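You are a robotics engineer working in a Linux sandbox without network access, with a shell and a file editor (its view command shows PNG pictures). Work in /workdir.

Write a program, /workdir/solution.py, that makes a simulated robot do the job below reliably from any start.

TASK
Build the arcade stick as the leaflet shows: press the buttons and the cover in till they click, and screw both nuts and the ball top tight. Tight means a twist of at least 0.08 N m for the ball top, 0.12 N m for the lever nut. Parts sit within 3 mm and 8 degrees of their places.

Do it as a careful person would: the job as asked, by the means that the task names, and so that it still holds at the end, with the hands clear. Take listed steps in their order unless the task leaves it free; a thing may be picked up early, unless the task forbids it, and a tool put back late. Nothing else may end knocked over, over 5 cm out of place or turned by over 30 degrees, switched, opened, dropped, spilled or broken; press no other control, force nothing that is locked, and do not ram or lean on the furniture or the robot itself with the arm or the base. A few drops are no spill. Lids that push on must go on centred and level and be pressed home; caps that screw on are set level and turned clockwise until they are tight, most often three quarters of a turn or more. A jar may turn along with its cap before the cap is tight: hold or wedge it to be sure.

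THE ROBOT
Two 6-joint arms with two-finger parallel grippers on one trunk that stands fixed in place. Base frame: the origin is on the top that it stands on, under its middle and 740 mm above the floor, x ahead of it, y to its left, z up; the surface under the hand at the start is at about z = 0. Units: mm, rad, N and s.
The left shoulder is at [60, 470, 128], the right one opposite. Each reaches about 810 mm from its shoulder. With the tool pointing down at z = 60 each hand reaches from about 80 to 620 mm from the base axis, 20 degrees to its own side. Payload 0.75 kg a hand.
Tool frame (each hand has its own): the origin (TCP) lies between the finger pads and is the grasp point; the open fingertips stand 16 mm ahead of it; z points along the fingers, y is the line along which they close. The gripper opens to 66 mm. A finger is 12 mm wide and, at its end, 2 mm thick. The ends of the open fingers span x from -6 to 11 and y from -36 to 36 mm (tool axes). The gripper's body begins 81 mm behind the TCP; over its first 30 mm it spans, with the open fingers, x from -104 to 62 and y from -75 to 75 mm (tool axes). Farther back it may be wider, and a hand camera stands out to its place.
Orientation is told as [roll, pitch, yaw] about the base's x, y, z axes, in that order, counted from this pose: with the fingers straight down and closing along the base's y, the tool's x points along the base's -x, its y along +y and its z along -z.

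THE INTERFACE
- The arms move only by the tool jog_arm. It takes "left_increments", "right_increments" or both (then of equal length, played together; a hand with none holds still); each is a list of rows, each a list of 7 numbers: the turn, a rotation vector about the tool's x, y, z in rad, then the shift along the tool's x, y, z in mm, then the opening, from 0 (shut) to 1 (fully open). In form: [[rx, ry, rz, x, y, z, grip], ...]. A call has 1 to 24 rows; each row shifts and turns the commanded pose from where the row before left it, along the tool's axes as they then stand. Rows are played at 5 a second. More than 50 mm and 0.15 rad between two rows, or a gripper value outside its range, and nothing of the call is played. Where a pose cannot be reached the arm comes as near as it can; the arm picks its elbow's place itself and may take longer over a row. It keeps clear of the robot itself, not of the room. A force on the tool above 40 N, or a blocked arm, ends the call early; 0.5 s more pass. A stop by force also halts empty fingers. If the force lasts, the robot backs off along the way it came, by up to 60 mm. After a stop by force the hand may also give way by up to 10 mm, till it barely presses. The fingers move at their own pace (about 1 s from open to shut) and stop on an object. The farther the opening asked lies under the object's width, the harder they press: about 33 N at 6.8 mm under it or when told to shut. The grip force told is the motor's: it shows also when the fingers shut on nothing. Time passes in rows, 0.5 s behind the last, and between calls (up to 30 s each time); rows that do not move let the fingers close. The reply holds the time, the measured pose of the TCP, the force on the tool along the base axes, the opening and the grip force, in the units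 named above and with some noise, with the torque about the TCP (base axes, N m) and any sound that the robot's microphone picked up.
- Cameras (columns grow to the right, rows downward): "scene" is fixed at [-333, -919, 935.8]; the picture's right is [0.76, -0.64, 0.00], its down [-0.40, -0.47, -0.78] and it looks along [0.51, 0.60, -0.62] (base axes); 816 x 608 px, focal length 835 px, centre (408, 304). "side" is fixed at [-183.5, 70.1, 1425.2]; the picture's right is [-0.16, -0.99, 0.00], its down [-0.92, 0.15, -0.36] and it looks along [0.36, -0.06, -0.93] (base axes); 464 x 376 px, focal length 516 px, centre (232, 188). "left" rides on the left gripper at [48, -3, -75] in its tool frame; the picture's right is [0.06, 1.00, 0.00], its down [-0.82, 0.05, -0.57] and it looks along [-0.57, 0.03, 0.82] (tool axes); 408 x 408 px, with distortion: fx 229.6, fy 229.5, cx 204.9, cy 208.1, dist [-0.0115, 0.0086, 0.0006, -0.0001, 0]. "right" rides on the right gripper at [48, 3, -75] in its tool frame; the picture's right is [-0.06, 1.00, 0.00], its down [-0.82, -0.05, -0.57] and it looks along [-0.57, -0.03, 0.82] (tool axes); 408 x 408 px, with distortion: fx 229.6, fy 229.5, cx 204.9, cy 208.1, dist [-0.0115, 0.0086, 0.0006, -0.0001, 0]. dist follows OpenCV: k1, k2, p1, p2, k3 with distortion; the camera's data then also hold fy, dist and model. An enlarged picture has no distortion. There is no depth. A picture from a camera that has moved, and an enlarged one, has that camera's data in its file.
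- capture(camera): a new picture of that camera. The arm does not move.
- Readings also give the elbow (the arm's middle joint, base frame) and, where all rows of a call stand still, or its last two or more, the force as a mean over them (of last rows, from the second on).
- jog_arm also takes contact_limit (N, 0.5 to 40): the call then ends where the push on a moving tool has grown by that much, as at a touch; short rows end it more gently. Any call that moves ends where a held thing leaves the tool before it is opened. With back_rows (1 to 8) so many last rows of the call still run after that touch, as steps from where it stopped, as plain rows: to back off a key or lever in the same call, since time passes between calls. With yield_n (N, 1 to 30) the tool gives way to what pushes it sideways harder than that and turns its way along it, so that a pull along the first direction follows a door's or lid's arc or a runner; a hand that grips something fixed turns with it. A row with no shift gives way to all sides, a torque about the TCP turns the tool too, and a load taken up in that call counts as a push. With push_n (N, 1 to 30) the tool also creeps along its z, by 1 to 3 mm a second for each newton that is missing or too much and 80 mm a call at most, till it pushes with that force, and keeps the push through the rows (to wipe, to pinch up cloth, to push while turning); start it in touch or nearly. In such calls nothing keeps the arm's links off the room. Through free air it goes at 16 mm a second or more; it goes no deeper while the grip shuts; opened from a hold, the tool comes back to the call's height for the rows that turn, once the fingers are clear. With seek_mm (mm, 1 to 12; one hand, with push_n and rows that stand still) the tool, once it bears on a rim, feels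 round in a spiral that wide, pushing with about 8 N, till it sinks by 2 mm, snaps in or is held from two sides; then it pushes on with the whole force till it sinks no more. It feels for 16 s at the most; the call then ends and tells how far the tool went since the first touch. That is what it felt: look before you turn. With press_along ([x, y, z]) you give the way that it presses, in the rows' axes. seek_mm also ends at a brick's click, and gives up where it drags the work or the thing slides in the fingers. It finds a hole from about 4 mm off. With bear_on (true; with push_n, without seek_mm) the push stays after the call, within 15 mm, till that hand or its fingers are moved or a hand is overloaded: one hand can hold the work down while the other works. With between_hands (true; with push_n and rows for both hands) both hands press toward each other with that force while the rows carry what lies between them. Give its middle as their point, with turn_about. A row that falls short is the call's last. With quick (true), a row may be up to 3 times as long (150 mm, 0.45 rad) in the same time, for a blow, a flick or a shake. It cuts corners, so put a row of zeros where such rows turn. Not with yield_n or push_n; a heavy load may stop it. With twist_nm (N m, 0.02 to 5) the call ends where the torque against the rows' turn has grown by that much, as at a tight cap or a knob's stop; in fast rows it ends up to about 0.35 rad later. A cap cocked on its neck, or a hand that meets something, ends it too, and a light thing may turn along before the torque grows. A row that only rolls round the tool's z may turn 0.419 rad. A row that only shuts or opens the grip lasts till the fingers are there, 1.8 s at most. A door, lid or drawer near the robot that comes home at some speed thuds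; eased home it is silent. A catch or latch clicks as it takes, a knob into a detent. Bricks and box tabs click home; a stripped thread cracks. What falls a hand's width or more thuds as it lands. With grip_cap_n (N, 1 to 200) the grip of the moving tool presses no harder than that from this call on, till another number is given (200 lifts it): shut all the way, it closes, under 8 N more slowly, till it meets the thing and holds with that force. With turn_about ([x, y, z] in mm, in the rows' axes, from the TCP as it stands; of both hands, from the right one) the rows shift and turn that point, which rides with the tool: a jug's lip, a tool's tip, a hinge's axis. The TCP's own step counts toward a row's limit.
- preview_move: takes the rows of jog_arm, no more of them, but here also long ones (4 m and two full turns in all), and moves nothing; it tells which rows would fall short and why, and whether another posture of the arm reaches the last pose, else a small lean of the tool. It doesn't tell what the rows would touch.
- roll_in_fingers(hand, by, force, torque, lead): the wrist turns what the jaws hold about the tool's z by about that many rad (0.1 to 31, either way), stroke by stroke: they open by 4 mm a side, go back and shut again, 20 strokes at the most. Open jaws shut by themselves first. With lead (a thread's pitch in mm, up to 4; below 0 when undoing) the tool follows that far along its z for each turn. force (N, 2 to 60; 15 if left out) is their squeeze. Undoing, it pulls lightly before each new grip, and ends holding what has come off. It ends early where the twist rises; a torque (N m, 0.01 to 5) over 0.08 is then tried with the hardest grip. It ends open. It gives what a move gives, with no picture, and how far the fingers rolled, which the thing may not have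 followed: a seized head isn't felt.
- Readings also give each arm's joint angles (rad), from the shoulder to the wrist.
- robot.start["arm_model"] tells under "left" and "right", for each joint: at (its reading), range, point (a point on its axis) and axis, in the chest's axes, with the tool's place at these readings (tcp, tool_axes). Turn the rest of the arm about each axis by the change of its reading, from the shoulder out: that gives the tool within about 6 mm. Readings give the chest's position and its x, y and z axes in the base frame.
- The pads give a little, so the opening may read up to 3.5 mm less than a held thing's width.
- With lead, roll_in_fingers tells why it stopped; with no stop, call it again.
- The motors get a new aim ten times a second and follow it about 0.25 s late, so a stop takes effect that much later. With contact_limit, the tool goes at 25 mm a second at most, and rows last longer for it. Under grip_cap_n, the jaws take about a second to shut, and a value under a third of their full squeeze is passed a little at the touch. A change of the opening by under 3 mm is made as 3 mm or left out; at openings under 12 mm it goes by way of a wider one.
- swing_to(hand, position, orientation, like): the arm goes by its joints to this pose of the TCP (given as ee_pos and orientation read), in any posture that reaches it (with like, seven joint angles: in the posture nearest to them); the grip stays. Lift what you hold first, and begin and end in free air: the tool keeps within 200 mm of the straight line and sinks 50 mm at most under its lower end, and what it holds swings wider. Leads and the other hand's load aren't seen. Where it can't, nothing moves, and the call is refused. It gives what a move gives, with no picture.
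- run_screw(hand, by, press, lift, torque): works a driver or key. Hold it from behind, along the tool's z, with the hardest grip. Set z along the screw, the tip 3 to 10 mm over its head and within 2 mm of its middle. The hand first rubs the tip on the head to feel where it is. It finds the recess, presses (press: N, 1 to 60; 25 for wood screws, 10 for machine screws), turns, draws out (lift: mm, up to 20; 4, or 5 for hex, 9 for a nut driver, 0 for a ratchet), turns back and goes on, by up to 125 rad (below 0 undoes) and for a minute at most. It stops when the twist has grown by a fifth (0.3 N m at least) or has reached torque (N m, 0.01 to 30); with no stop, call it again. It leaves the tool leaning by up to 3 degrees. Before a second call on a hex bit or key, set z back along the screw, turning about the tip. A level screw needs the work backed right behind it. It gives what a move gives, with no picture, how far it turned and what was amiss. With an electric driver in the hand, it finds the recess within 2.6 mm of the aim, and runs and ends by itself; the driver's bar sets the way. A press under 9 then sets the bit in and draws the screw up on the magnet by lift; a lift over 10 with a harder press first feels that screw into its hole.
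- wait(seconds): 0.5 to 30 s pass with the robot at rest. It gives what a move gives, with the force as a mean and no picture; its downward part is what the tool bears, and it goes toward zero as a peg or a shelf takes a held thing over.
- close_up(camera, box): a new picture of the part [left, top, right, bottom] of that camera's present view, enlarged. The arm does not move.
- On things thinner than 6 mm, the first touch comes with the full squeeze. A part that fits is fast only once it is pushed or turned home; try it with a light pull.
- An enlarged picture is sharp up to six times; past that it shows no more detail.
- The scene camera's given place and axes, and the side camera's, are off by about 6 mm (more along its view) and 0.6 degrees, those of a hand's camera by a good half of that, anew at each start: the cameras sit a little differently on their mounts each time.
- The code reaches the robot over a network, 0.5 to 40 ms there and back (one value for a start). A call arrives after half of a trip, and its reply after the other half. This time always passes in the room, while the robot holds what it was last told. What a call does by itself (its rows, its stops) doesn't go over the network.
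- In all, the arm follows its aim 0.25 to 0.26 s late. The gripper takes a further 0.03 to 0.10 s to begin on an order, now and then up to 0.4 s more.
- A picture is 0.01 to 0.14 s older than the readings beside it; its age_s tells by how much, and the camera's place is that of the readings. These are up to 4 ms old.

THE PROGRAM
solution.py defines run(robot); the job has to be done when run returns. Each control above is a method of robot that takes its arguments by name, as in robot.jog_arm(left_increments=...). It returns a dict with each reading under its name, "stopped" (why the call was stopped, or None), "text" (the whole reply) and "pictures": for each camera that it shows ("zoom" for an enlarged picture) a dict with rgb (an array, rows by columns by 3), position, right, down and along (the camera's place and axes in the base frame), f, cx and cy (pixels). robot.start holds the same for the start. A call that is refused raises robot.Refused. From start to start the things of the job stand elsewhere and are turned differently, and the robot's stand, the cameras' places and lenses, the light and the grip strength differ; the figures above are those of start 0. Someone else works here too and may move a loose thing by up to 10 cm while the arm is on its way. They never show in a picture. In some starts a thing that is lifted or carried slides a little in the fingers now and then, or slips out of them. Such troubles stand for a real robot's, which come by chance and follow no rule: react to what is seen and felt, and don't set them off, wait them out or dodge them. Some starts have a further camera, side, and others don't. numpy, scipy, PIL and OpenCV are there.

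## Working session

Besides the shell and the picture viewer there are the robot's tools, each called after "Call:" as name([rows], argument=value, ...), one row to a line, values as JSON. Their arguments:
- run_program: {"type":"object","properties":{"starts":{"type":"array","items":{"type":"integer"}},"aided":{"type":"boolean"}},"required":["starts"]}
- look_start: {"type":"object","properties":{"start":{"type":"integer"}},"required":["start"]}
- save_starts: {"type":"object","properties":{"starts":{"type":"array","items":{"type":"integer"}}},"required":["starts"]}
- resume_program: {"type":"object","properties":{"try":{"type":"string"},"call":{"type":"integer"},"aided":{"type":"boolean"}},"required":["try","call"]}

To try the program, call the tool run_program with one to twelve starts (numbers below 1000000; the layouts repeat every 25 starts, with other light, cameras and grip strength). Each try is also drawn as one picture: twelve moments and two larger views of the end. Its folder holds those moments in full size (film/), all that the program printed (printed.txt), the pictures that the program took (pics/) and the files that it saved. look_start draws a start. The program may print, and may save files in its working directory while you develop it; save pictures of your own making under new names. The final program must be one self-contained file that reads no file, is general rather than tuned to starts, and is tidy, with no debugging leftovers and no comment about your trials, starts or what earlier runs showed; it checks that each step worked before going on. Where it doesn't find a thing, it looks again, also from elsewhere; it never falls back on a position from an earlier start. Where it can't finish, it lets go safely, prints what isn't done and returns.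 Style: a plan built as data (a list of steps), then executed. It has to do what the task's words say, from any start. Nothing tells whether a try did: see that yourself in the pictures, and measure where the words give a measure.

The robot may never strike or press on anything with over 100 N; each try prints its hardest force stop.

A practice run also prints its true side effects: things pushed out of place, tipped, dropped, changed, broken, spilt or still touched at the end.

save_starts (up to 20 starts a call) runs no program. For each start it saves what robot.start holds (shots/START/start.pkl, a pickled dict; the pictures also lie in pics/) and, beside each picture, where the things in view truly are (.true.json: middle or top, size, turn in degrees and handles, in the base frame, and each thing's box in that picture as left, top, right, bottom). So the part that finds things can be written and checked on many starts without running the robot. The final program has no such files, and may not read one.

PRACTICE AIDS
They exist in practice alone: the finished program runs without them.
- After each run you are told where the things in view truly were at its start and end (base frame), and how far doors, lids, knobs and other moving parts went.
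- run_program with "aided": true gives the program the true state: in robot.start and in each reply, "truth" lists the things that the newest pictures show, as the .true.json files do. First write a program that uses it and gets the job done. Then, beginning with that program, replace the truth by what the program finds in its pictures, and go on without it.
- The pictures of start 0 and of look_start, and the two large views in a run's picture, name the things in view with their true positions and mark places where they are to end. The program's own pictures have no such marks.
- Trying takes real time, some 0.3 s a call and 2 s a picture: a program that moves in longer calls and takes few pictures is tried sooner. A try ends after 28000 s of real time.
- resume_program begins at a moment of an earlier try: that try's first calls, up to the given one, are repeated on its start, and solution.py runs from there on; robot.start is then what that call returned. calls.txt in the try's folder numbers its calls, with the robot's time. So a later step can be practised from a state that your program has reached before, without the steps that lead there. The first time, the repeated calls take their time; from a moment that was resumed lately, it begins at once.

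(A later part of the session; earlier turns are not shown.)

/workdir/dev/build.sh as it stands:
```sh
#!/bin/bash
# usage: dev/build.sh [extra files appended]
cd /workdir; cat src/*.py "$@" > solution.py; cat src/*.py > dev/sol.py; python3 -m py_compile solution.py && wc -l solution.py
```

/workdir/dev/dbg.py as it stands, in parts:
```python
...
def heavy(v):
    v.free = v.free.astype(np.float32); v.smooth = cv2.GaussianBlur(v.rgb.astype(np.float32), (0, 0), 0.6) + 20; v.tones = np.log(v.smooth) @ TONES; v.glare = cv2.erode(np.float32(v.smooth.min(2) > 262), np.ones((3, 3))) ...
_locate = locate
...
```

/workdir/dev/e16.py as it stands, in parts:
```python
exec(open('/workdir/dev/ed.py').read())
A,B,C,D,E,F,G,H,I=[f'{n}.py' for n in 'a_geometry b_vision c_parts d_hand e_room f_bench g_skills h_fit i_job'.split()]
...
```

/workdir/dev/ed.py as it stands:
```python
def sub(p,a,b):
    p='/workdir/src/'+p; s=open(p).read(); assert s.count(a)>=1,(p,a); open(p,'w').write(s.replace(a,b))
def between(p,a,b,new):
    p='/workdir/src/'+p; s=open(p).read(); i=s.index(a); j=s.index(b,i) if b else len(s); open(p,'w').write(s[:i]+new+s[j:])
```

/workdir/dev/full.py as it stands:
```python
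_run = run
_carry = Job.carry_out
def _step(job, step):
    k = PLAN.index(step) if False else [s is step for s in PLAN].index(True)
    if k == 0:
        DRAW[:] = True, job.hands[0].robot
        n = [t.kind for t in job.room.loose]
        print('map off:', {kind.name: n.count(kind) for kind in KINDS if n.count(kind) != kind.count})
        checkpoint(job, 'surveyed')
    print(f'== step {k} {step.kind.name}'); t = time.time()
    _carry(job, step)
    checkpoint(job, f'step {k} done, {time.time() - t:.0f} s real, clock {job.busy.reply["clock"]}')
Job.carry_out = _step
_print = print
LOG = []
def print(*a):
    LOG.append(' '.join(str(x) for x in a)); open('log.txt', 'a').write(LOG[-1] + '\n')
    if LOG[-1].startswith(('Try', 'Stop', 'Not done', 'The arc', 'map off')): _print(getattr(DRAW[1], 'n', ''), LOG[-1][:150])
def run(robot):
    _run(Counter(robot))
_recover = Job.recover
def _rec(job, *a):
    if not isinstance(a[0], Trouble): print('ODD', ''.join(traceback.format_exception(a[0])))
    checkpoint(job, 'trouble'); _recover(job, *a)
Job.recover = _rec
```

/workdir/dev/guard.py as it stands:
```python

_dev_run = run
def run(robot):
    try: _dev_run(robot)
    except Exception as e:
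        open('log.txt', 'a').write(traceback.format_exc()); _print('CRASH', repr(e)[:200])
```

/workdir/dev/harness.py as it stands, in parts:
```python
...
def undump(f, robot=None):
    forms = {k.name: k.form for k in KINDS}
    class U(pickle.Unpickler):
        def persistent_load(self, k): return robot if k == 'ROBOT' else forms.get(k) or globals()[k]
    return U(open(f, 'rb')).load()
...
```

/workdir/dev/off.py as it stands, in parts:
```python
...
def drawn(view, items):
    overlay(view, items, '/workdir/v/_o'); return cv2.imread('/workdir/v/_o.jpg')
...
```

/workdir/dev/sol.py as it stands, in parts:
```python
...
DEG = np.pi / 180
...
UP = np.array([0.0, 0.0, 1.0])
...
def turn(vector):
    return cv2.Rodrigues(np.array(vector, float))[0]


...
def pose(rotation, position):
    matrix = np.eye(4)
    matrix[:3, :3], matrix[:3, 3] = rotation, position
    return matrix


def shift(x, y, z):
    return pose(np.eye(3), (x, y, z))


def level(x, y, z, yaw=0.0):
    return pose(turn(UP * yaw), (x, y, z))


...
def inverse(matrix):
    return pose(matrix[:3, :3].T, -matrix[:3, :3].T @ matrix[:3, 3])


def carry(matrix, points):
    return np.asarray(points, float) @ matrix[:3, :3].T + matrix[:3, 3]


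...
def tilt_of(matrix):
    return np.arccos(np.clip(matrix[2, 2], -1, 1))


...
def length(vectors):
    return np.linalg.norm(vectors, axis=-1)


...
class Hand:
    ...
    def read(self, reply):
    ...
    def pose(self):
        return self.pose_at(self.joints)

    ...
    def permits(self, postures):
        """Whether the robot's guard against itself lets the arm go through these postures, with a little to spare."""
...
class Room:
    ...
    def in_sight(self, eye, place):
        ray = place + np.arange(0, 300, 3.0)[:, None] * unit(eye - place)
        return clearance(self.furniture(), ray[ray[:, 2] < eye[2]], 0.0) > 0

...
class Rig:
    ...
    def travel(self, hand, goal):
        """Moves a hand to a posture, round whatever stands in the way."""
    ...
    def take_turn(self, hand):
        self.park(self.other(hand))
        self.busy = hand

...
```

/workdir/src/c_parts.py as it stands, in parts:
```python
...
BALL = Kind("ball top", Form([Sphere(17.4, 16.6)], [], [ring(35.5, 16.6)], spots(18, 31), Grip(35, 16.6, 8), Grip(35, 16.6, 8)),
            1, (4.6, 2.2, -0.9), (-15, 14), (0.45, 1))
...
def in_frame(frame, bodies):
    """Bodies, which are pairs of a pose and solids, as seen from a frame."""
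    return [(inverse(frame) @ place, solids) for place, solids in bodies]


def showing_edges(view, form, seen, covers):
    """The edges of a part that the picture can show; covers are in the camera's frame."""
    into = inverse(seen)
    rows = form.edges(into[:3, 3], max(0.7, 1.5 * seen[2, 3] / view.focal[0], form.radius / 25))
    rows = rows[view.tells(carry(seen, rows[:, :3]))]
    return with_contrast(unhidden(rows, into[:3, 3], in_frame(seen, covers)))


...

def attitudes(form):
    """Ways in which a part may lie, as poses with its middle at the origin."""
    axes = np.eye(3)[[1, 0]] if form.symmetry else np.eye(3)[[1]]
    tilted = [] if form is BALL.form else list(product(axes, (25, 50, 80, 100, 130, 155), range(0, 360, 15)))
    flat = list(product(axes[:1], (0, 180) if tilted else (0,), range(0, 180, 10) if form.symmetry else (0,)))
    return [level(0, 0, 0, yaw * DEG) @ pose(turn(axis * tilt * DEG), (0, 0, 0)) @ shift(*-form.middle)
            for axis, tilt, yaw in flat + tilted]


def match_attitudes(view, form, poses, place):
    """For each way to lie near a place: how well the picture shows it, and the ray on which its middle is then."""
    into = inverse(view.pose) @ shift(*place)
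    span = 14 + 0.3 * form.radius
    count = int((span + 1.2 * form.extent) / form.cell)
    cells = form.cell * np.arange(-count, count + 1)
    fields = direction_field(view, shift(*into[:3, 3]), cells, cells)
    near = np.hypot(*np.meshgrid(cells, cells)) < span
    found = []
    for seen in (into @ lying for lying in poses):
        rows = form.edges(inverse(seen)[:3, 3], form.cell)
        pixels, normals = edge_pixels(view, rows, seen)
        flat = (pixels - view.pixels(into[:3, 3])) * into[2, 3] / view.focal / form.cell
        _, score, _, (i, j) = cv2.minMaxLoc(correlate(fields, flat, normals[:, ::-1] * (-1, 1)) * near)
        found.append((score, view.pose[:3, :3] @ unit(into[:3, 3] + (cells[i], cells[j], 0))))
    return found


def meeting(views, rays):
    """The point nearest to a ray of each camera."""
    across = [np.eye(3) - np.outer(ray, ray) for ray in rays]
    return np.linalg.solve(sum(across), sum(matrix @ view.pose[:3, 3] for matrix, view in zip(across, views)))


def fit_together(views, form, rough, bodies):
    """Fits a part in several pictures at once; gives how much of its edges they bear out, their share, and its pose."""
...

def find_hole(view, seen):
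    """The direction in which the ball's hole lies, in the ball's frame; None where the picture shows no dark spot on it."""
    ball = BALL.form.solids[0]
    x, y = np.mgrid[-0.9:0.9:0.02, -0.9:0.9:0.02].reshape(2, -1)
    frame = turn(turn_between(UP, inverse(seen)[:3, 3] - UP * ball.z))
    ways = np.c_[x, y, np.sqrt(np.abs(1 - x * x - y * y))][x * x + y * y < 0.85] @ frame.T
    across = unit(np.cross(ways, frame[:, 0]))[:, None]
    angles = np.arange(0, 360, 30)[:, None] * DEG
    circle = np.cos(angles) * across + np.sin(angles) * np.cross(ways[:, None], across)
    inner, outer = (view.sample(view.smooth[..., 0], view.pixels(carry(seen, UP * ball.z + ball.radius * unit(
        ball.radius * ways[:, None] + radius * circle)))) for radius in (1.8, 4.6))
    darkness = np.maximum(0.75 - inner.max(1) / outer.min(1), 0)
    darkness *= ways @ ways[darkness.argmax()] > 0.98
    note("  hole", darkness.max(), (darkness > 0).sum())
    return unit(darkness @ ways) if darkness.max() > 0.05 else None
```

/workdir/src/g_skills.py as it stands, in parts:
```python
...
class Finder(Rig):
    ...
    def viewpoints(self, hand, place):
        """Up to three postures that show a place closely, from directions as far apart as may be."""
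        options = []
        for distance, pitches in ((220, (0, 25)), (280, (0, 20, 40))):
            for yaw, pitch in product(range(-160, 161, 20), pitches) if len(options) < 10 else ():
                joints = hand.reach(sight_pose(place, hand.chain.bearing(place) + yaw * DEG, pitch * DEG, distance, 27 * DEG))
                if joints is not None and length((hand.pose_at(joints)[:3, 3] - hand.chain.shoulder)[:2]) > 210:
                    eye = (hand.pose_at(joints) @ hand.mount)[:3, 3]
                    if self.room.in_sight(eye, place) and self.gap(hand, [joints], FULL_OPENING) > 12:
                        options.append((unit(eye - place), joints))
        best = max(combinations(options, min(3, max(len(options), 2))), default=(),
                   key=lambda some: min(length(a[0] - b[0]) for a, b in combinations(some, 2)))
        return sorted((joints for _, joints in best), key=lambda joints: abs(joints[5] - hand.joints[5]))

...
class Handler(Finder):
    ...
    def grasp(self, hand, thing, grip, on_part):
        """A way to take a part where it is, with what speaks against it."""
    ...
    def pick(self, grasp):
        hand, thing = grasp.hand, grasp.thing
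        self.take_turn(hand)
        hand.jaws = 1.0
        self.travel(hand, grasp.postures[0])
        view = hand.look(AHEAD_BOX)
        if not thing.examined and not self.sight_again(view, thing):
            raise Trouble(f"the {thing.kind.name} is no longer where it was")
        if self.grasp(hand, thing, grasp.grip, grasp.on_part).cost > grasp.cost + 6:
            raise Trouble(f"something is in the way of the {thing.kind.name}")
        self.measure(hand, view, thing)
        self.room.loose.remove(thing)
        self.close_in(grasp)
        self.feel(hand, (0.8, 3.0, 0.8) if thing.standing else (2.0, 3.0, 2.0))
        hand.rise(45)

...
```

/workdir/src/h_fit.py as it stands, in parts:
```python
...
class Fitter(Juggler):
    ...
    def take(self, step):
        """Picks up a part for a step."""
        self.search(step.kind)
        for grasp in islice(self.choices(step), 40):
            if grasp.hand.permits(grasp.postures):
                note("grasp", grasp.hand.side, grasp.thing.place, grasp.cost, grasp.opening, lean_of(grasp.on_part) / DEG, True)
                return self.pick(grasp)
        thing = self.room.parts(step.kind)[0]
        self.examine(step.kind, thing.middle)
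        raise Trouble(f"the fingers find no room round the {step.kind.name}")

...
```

```bash
cd /workdir; cat dev/dbg.py dev/off.py dev/ev.py; cat src/a_geometry.py | sed -n 1,60p
```

```text
_fit_edges = fit_edges
DRAW = [False, 0]
PENDING = {}
def fit_edges(view, edges, prior, sigma, reaches, start=None):
    fit = _fit_edges(view, edges, prior, sigma, reaches, start)
    if DRAW[0] and sys._getframe(2).f_code.co_name not in ('detect', 'fit_together'):
        if not hasattr(view, 'name'): view.name = f'o{DRAW[1].n:04d}'
        if fit.share > getattr(view, 'best', -1):
            view.best = fit.share; PENDING[view.name] = view, [(edges(fit.seen), fit.seen)]
    return fit
def flush():
    for name, (view, items) in PENDING.items(): overlay(view, items, name)
    PENDING.clear()
_checkpoint = checkpoint
def checkpoint(job, label=''):
    flush(); _checkpoint(job, label)
def upgrade(job, draw=True):
    job.__class__ = Job
    for h in job.hands: h.jaws = getattr(h, 'jaws', getattr(h, 'grip', 1.0))
    job.room.tones = Room().tones | getattr(job.room, 'tones', {})
    DRAW[:] = draw, job.hands[0].robot
    return job
def note(*words):
    if words[0] == 'lag': return open('lag.txt', 'a').write(' '.join(str(w) for w in (getattr(DRAW[1], "n", ""), *words)) + '\n')
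    print(f'{getattr(DRAW[1], "n", "")}  ', *[round(float(w), 2) if isinstance(w, (float, np.floating)) else w for w in words])
def steps(job, ks):
    for k in ks:
        print(f'== step {k} {PLAN[k].kind.name}'); t = time.time()
        job.carry_out(PLAN[k])
        checkpoint(job, f'step {k} done, {time.time() - t:.0f} s real, clock {job.busy.reply["clock"]}')
def light(view):
    v = copy(view); v.free = v.free.astype(np.uint8); del v.smooth, v.tones, v.glare; return v
def heavy(v):
    v.free = v.free.astype(np.float32); v.smooth = cv2.GaussianBlur(v.rgb.astype(np.float32), (0, 0), 0.6) + 20; v.tones = np.log(v.smooth) @ TONES; v.glare = cv2.erode(np.float32(v.smooth.min(2) > 262), np.ones((3, 3))); return v
_locate = locate
def locate(views, form, place, bodies):
    t = time.time(); ev, score, found = _locate(views, form, place, bodies)
    if DRAW[0]:
        dump(([light(v) for v in views], form, place, bodies, found), f'ex_{DRAW[1].n}.pkl'); ims = []
        for v in views:
            seen = inverse(v.pose) @ found; overlay(v, [(showing_edges(v, form, seen, in_frame(v.pose, bodies)), seen)], '_t'); ims.append(cv2.resize(cv2.imread('_t.jpg'), (500, 500), interpolation=cv2.INTER_AREA))
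        cv2.imwrite(f'x{DRAW[1].n:04d}{int(form.radius)}.jpg', np.hstack(ims)); note('  locate time', time.time() - t)
    return ev, score, found
_follow_up = Finder.follow_up
def _fu(job, views, kind, near, tried):
    if DRAW[0]: dump(([light(v) for v in views], kind, near, job.room), f'fu_{DRAW[1].n}.pkl'); cv2.imwrite(f'f{DRAW[1].n:04d}.jpg', views[0].rgb[:, :, ::-1])
    return _follow_up(job, views, kind, near, tried)
Finder.follow_up = _fu
class suppress:
    def __init__(self, *k): self.k = k
    def __enter__(self): pass
    def __exit__(self, t, e, tb):
        if t and issubclass(t, self.k):
            print('suppressed', repr(e)[:100] if issubclass(t, Trouble) else 'ODD ' + ''.join(traceback.format_exception(e))); return True
# offline access to checkpoints and pictures of a dev run
import sys, glob, json; sys.path.insert(0, '/workdir/dev')
exec(open('/workdir/dev/sol.py').read()); exec(open('/workdir/dev/harness.py').read())
from util import load, mont
def ck(run, n): return undump(f'/workdir/runs/{run}/ck_{n}.pkl')
def pics(run): return sorted(glob.glob(f'/workdir/runs/{run}/pics/*.png'), key=lambda f: int(f.split('/')[-1].split('_')[0]))
def pic_of(run, n):
    "the picture taken at harness call n (full runs)"
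    calls = [l.split('] ', 1)[1].split()[:2] for l in open(f'/workdir/runs/{run}/trace.txt')]
    ns = [int(a) for a, b in calls if b in ('capture', 'close_up')]
    fs = [f for f in pics(run) if not f.split('/')[-1].startswith('000')]
    return load(fs[len(fs) - len(ns) + ns.index(n)][:-4])
def drawn(view, items):
    overlay(view, items, '/workdir/v/_o'); return cv2.imread('/workdir/v/_o.jpg')
def vw(job, run, n, side, width=None):
    h=job.hands[side]; p=pic_of(run,n); h.joints=h.chain.solve(View(p).told@inverse(h.told_mount),h.joints)
    if width is None:
        import re
        for l in open(f'/workdir/runs/{run}/trace.txt'):
            w=l.split('] ',1)[1].split()
            if int(w[0])>n: break
            if w[2]==h.side: width=float(re.search(r' w=([\d.]+)',l)[1])
    h.width=width; return h.view_of(p)
def judged(view, rows, seen, reach=1.2, s=2):
    im = cv2.resize(view.rgb[:, :, ::-1], None, fx=s, fy=s, interpolation=cv2.INTER_CUBIC)
    px,nr=edge_pixels(view,rows,seen); off,tr=find_edges(view,px,nr,rows[:,6:],reach)
    for p,o,t in zip((px+.5)*s-.5,off,tr):
        cv2.circle(im,(int(p[0]+.5),int(p[1]+.5)),2,(0,255,0) if t>.15 and abs(o)<reach/2 else (0,0,255) if t>.15 else (255,128,0),-1)
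    return im
import sys,re
for run in sys.argv[1:]:
    print('##',run)
    for l in open(f'/workdir/runs/{run}/log.txt'):
        if re.search(r'DROP|Trying|Stopped|examined|hand over|grasp |Error|hole|shove|done|leads',l):
            l=re.sub(r'np.float64|array','',l); l=re.sub(r'(\d)\.\d+(?=[ \],])',lambda m:m[0] if m[0].startswith('0.') and 'examined' in l and '[' not in l[m.start():] else m[1],l); print('  ',re.sub(r' +',' ',l).strip()[:150])
"""Builds the arcade stick of the leaflet with two arms and their hand cameras.

Each arm first calibrates itself against the case.  Every part is then found, picked, measured
in the fingers, brought to its place on the case as the camera sees it, seated and checked.
Units are mm, rad, N and s; a pose is a 4 x 4 matrix.
"""
import re
from contextlib import suppress
from copy import copy
from dataclasses import dataclass
from functools import cached_property, lru_cache
from itertools import combinations, islice, product

import cv2
import numpy as np
from scipy.optimize import least_squares
from scipy.spatial.transform import Rotation

DEG = np.pi / 180
DOWN = np.diag([-1.0, 1.0, -1.0])
UP = np.array([0.0, 0.0, 1.0])


class Trouble(Exception):
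    """A step did not work out."""


class CaseLost(Trouble):
    """The case does not show where it is expected."""


class Defeat(Exception):
    """A step cannot be done."""


# ---------------------------------------------------------------- poses

def turn(vector):
    return cv2.Rodrigues(np.array(vector, float))[0]


def turn_of(matrix):
    return Rotation.from_matrix(matrix[:3, :3]).as_rotvec()


def pose(rotation, position):
    matrix = np.eye(4)
    matrix[:3, :3], matrix[:3, 3] = rotation, position
    return matrix


def shift(x, y, z):
    return pose(np.eye(3), (x, y, z))


def level(x, y, z, yaw=0.0):
    return pose(turn(UP * yaw), (x, y, z))


def raised(matrix, height):
```

```bash
cd /workdir; cat > dev/e17.py <<'EOF'
exec(open('/workdir/dev/ed.py').read())
sub('h_fit.py', """            if grasp.hand.permits(grasp.postures):
""", """            self.take_turn(grasp.hand)
            if grasp.hand.permits(grasp.postures):
""")
sub('g_skills.py', """        hand, thing = grasp.hand, grasp.thing
        self.take_turn(hand)
        hand.jaws = 1.0
        self.travel(hand, grasp.postures[0])""", """        hand, thing = grasp.hand, grasp.thing
        hand.jaws = 1.0
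        self.travel(hand, grasp.postures[0])""")
sub('g_skills.py', "if self.room.in_sight(eye, place) and", "if eye[0] > -60 and self.room.in_sight(eye, place) and")
between('c_parts.py', "def attitudes(form):", "def match_attitudes(", '''def attitudes(form):
    """Ways in which a part may lie, as poses with its middle at the origin."""
    bearings = (0, 45, 90, 135) if form.symmetry else (90,)
    tilted = [] if form is BALL.form else list(product(bearings, (25, 50, 80, 100, 130, 155), range(0, 360, 15)))
    flat = list(product((0,), (0, 180) if tilted else (0,), range(0, 180, 10) if form.symmetry else (0,)))
    return [level(0, 0, 0, yaw * DEG) @ pose(turn(turn(UP * bearing * DEG)[:, 0] * tilt * DEG), (0, 0, 0)) @ shift(*-form.middle)
            for bearing, tilt, yaw in flat + tilted]


''')
between('c_parts.py', "def locate(views, form, place, bodies):", "def find_hole(", '''def ranked(views, form, poses, place):
    """Ways to lie near a place, each with where the part's middle is then; those that the pictures show best first."""
    matches = zip(poses, *[match_attitudes(view, form, poses, place) for view in views])
    return [(lying, meeting(views, [ray for _, ray in match]))
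            for lying, *match in sorted(matches, key=lambda entry: -sum(score for score, _ in entry[1:]))]


def locate(views, form, place, bodies):
    """The best fit of a part that lies anyhow near a place."""
    rough, fits = ranked(views, form, attitudes(form), place), []
    for way in (-1, 0, 1):
        for lying, middle in [entry for entry in rough if round(0.8 * entry[0][2, 2]) == way][:3]:
            for step in (9 * DEG, 4 * DEG) * form.large:
                near = [pose(turn(np.multiply(vector, step)), (0, 0, 0)) @ lying for vector in product((0, -1, 1), repeat=3)]
                lying, middle = ranked(views, form, near, middle)[0]
            fits.append(fit_together(views, form, shift(*middle) @ lying, bodies))
    note("  located", [(int(a), round(b, 2), int(tilt_of(c) / DEG)) for a, b, c in fits])
    return max(fits, key=lambda fit: fit[0])


''')
EOF
python3 dev/e17.py; dev/build.sh; cat > dev/lo.py <<'EOF'
import sys
exec(open('/workdir/dev/off.py').read()); exec(open('/workdir/dev/dbg.py').read())
def note(*w): print(*w)
ims=[]
for f in sys.argv[1:]:
    vs,form,place,bodies,old=undump(f); vs=[heavy(v) for v in vs]
    t=time.time(); ev,sc,found=_locate(vs,form,place,bodies)
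    print(f.split('/',1)[1], int(form.radius), 'score %.2f'%sc, 'tilt %.0f'%(tilt_of(found)/DEG), 'moved', length(carry(found,form.middle)-carry(old,form.middle)).round(1), 'tilt was %.0f'%(tilt_of(old)/DEG), '%.1fs'%(time.time()-t))
    row=[]
    for v in vs:
        seen=inverse(v.pose)@found; row.append(cv2.resize(drawn(v,[(showing_edges(v,form,seen,in_frame(v.pose,bodies)),seen)]),(400,400),interpolation=cv2.INTER_AREA))
    ims.append(np.hstack(row+[np.zeros((400,400,3),np.uint8)]*(3-len(row))))
cv2.imwrite('/workdir/v/lo.jpg',np.vstack(ims[:4]))
EOF
python3 dev/lo.py runs/042_start127/ex_106.pkl runs/042_start124/ex_106.pkl
```

```text
2568 solution.pyTraceback (most recent call last):
  File "/workdir/dev/lo.py", line 7, in <module>
    t=time.time(); ev,sc,found=_locate(vs,form,place,bodies)
                               ~~~~~~~^^^^^^^^^^^^^^^^^^^^^^
  File "<string>", line 884, in locate
TypeError: can't multiply sequence by non-int of type 'numpy.bool'
```

```bash
cd /workdir; python3 - <<'EOF'
exec(open('/workdir/dev/ed.py').read())
sub('c_parts.py', "for step in (9 * DEG, 4 * DEG) * form.large:", "for step in (9 * DEG, 4 * DEG) if form.large else ():")
EOF
dev/build.sh; python3 dev/lo.py runs/042_start127/ex_106.pkl runs/042_start124/ex_106.pkl
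```

```text
2568 solution.py
  located [(-123, np.float64(0.22), 146), (-144, np.float64(0.15), 134), (-246, np.float64(0.1), 143), (308, np.float64(0.64), 87), (309, np.float64(0.64), 87), (314, np.float64(0.65), 87), (-195, np.float64(0.17), 35), (-150, np.float64(0.1), 48), (-89, np.float64(0.2), 31)]
042_start127/ex_106.pkl 55 score 0.65 tilt 87 moved 8.8 tilt was 85 35.0s
  located [(-196, np.float64(0.13), 168), (-214, np.float64(0.11), 129), (-233, np.float64(0.09), 151), (-169, np.float64(0.15), 69), (-23, np.float64(0.28), 80), (-183, np.float64(0.16), 78), (-289, np.float64(0.09), 15), (435, np.float64(0.75), 29), (-101, np.float64(0.24), 4)]
042_start124/ex_106.pkl 55 score 0.75 tilt 30 moved 42.1 tilt was 78 34.0s
```

View /workdir/v/lo.jpg

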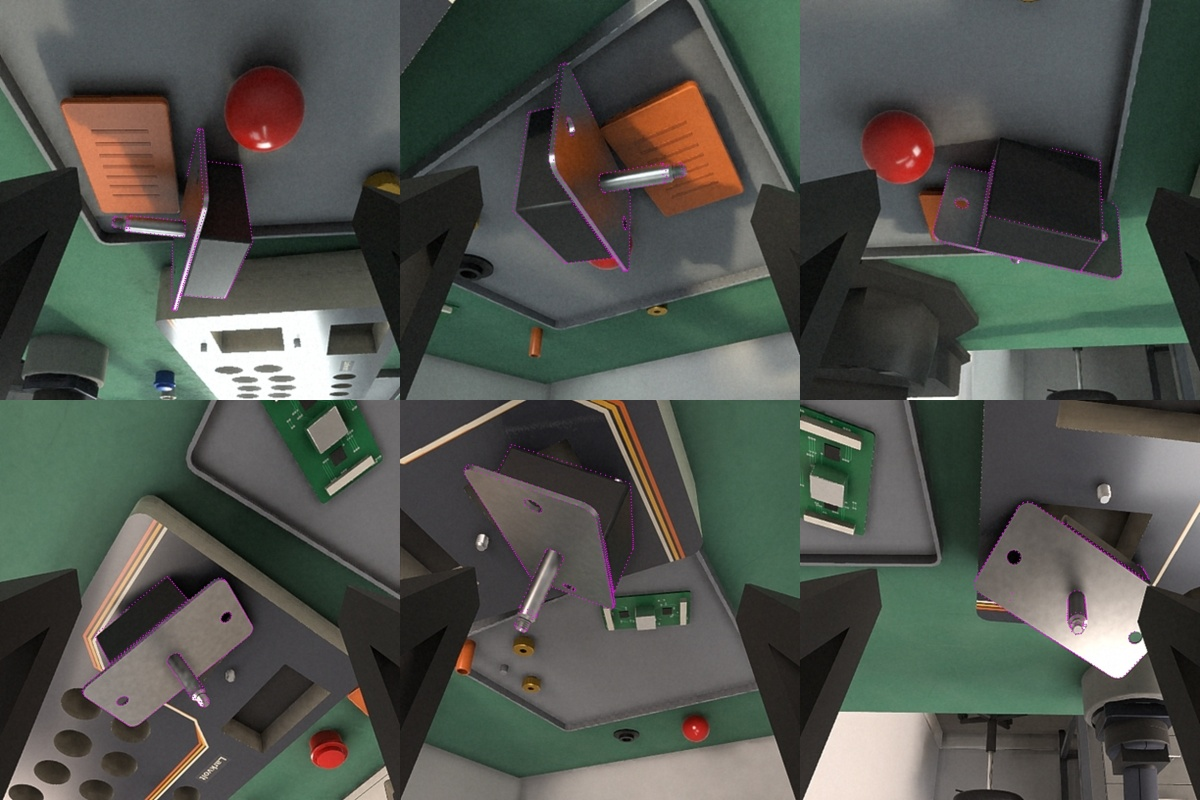

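```bash
cd /workdir; ls runs/04*/ex_*.pkl | wc -l; for r in runs/041_*; do grep -H "examined" $r/log.txt | cut -c1-150; done
```

```text
647
runs/041_start115/log.txt:123   examined cover [255.43 227.82   9.5 ] 0.86 [255.56 227.29   3.61] 0.29 True
runs/041_start118/log.txt:141   examined cover [333.32  54.32  64.  ] 0.82 [333.99  47.    49.9 ] 1.13 True
runs/041_start118/log.txt:215   examined cover [283.84 258.73  11.54] 0.82 [283.62 258.81   3.31] 0.58 True
runs/041_start119/log.txt:522   examined lever unit [256.32 350.97  38.15] 0.75 [256.17 351.35   3.36] 0.08 True
runs/041_start120/log.txt:774   examined dust disc [287.85 356.33   8.5 ] 0.84 [287.48 356.48   3.65] 0.04 True
runs/041_start120/log.txt:871   examined dust disc [320.66 241.18  10.02] 0.88 [321.46 241.4    3.84] 0.11 True
runs/041_start121/log.txt:126   examined encoder board [342.32 257.31  11.7 ] 0.87 [341.78 257.05   9.97] 9.83 True
runs/041_start121/log.txt:610   examined lever unit [223.33  81.17  64.  ] 0.06 [203.19  65.61   7.18] 28.71 True
runs/041_start121/log.txt:617   examined lever unit [221.77 215.79  14.  ] 0.33 [232.14 174.28 -27.5 ] 51.11 True
runs/041_start121/log.txt:627   examined lever unit [237.49  55.04  64.  ] 0.51 [236.51  54.25  58.75] 178.74 True
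runs/041_start121/log.txt:627   examined lever unit [235.88  53.84  24.61] 0 True
runs/041_start121/log.txt:639   examined lever unit [406.84 207.21  14.  ] 0.17 [421.43 214.01 -32.51] 26.04 True
runs/041_start121/log.txt:651   examined lever unit [ 390.78 -263.21   14.  ] 0.37 [ 387.6  -210.3   -30.25] 47.15 True
runs/041_start121/log.txt:662   examined lever unit [243.97  38.86  64.  ] 0.09 [250.51  45.95  18.96] 22.75 True
runs/041_start121/log.txt:671   examined lever unit [321.6  279.51  14.  ] 0.07 [346.35 258.78  63.19] 155.6 True
runs/041_start121/log.txt:681   examined lever unit [262.05  31.43  64.  ] 0.08 [248.84  39.7   13.77] 7.84 True
runs/041_start121/log.txt:689   examined lever unit [279.54 233.7   14.  ] -0.0 [278.45 216.77 -34.2 ] 2.6 True
runs/041_start121/log.txt:739   examined lever unit [230.08  35.39  64.  ] 0.02 [229.9   54.12  17.28] 1.44 True
runs/041_start121/log.txt:748   examined lever unit [192.55 -64.36  64.  ] 0.32 [214.28 -61.68  53.78] 139.37 True
runs/041_start121/log.txt:756   examined lever unit [ 193.6  -122.92   64.  ] 0.31 [ 203.29 -159.64   31.84] 30.53 True
runs/041_start121/log.txt:766   examined lever unit [220.81  81.2   64.  ] 0.44 [193.04  65.36  10.05] 43.65 True
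runs/041_start121/log.txt:773   examined lever unit [250.14  95.01  64.  ] 0.17 [243.38  80.92  68.28] 179.71 True
runs/041_start121/log.txt:783   examined lever unit [ 257.92 -173.77   64.  ] 0.34 [ 243.76 -153.54   10.97] 4.76 True
runs/041_start121/log.txt:793   examined lever unit [202.66  99.51  64.  ] 0.36 [187.76  77.08  20.14] 27.17 True
runs/041_start121/log.txt:803   examined lever unit [ 226.46 -244.89   14.  ] 0.21 [ 197.3  -257.51  -28.49] 22.48 True
runs/041_start121/log.txt:810   examined lever unit [ 395.35 -235.56   14.  ] 0.21 [ 393.67 -205.55  -26.92] 46.71 True
runs/041_start121/log.txt:821   examined lever unit [297.02 215.47  14.  ] 0.32 [304.19 182.45 -35.71] 44.24 True
runs/041_start121/log.txt:873   examined lever unit [268.57  34.07  64.  ] 0.2 [258.4    3.47  85.51] 128.47 True
runs/041_start121/log.txt:884   examined lever unit [302.33 -88.01  64.  ] 0.41 [339.93 -92.21  63.85] 129.04 True
runs/041_start121/log.txt:893   examined lever unit [239.44  66.67  64.  ] 0.19 [227.87  66.34  67.69] 177.81 True
runs/041_start121/log.txt:899   examined lever unit [274.56  79.01  64.  ] 0.39 [264.84  61.87  58.05] 51.01 True
runs/041_start121/log.txt:908   examined lever unit [ 351.41 -162.96   64.  ] 0.26 [ 341.67 -147.83   69.73] 175.23 True
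runs/041_start121/log.txt:918   examined lever unit [348.66 143.7   14.  ] -0.05 [340.77 161.78 -53.34] 48.09 True
runs/041_start121/log.txt:929   examined lever unit [ 196.67 -223.94   14.  ] 0.38 [ 216.08 -242.86   -0.63] 113.38 True
runs/041_start121/log.txt:936   examined lever unit [ 216.13 -230.42   14.  ] 0.26 [ 223.39 -244.04   14.17] 125.14 True
runs/041_start135/log.txt:421   examined yellow button [ 320.9  -198.72   23.  ] 0.77 [ 324.05 -201.93   17.48] 82.78 True
```

```bash
cd /workdir; cp -r src bak/src_run043; dev/build.sh dev/harness.py dev/dbg.py dev/full.py dev/guard.py
```

```text
2706 solution.py
```

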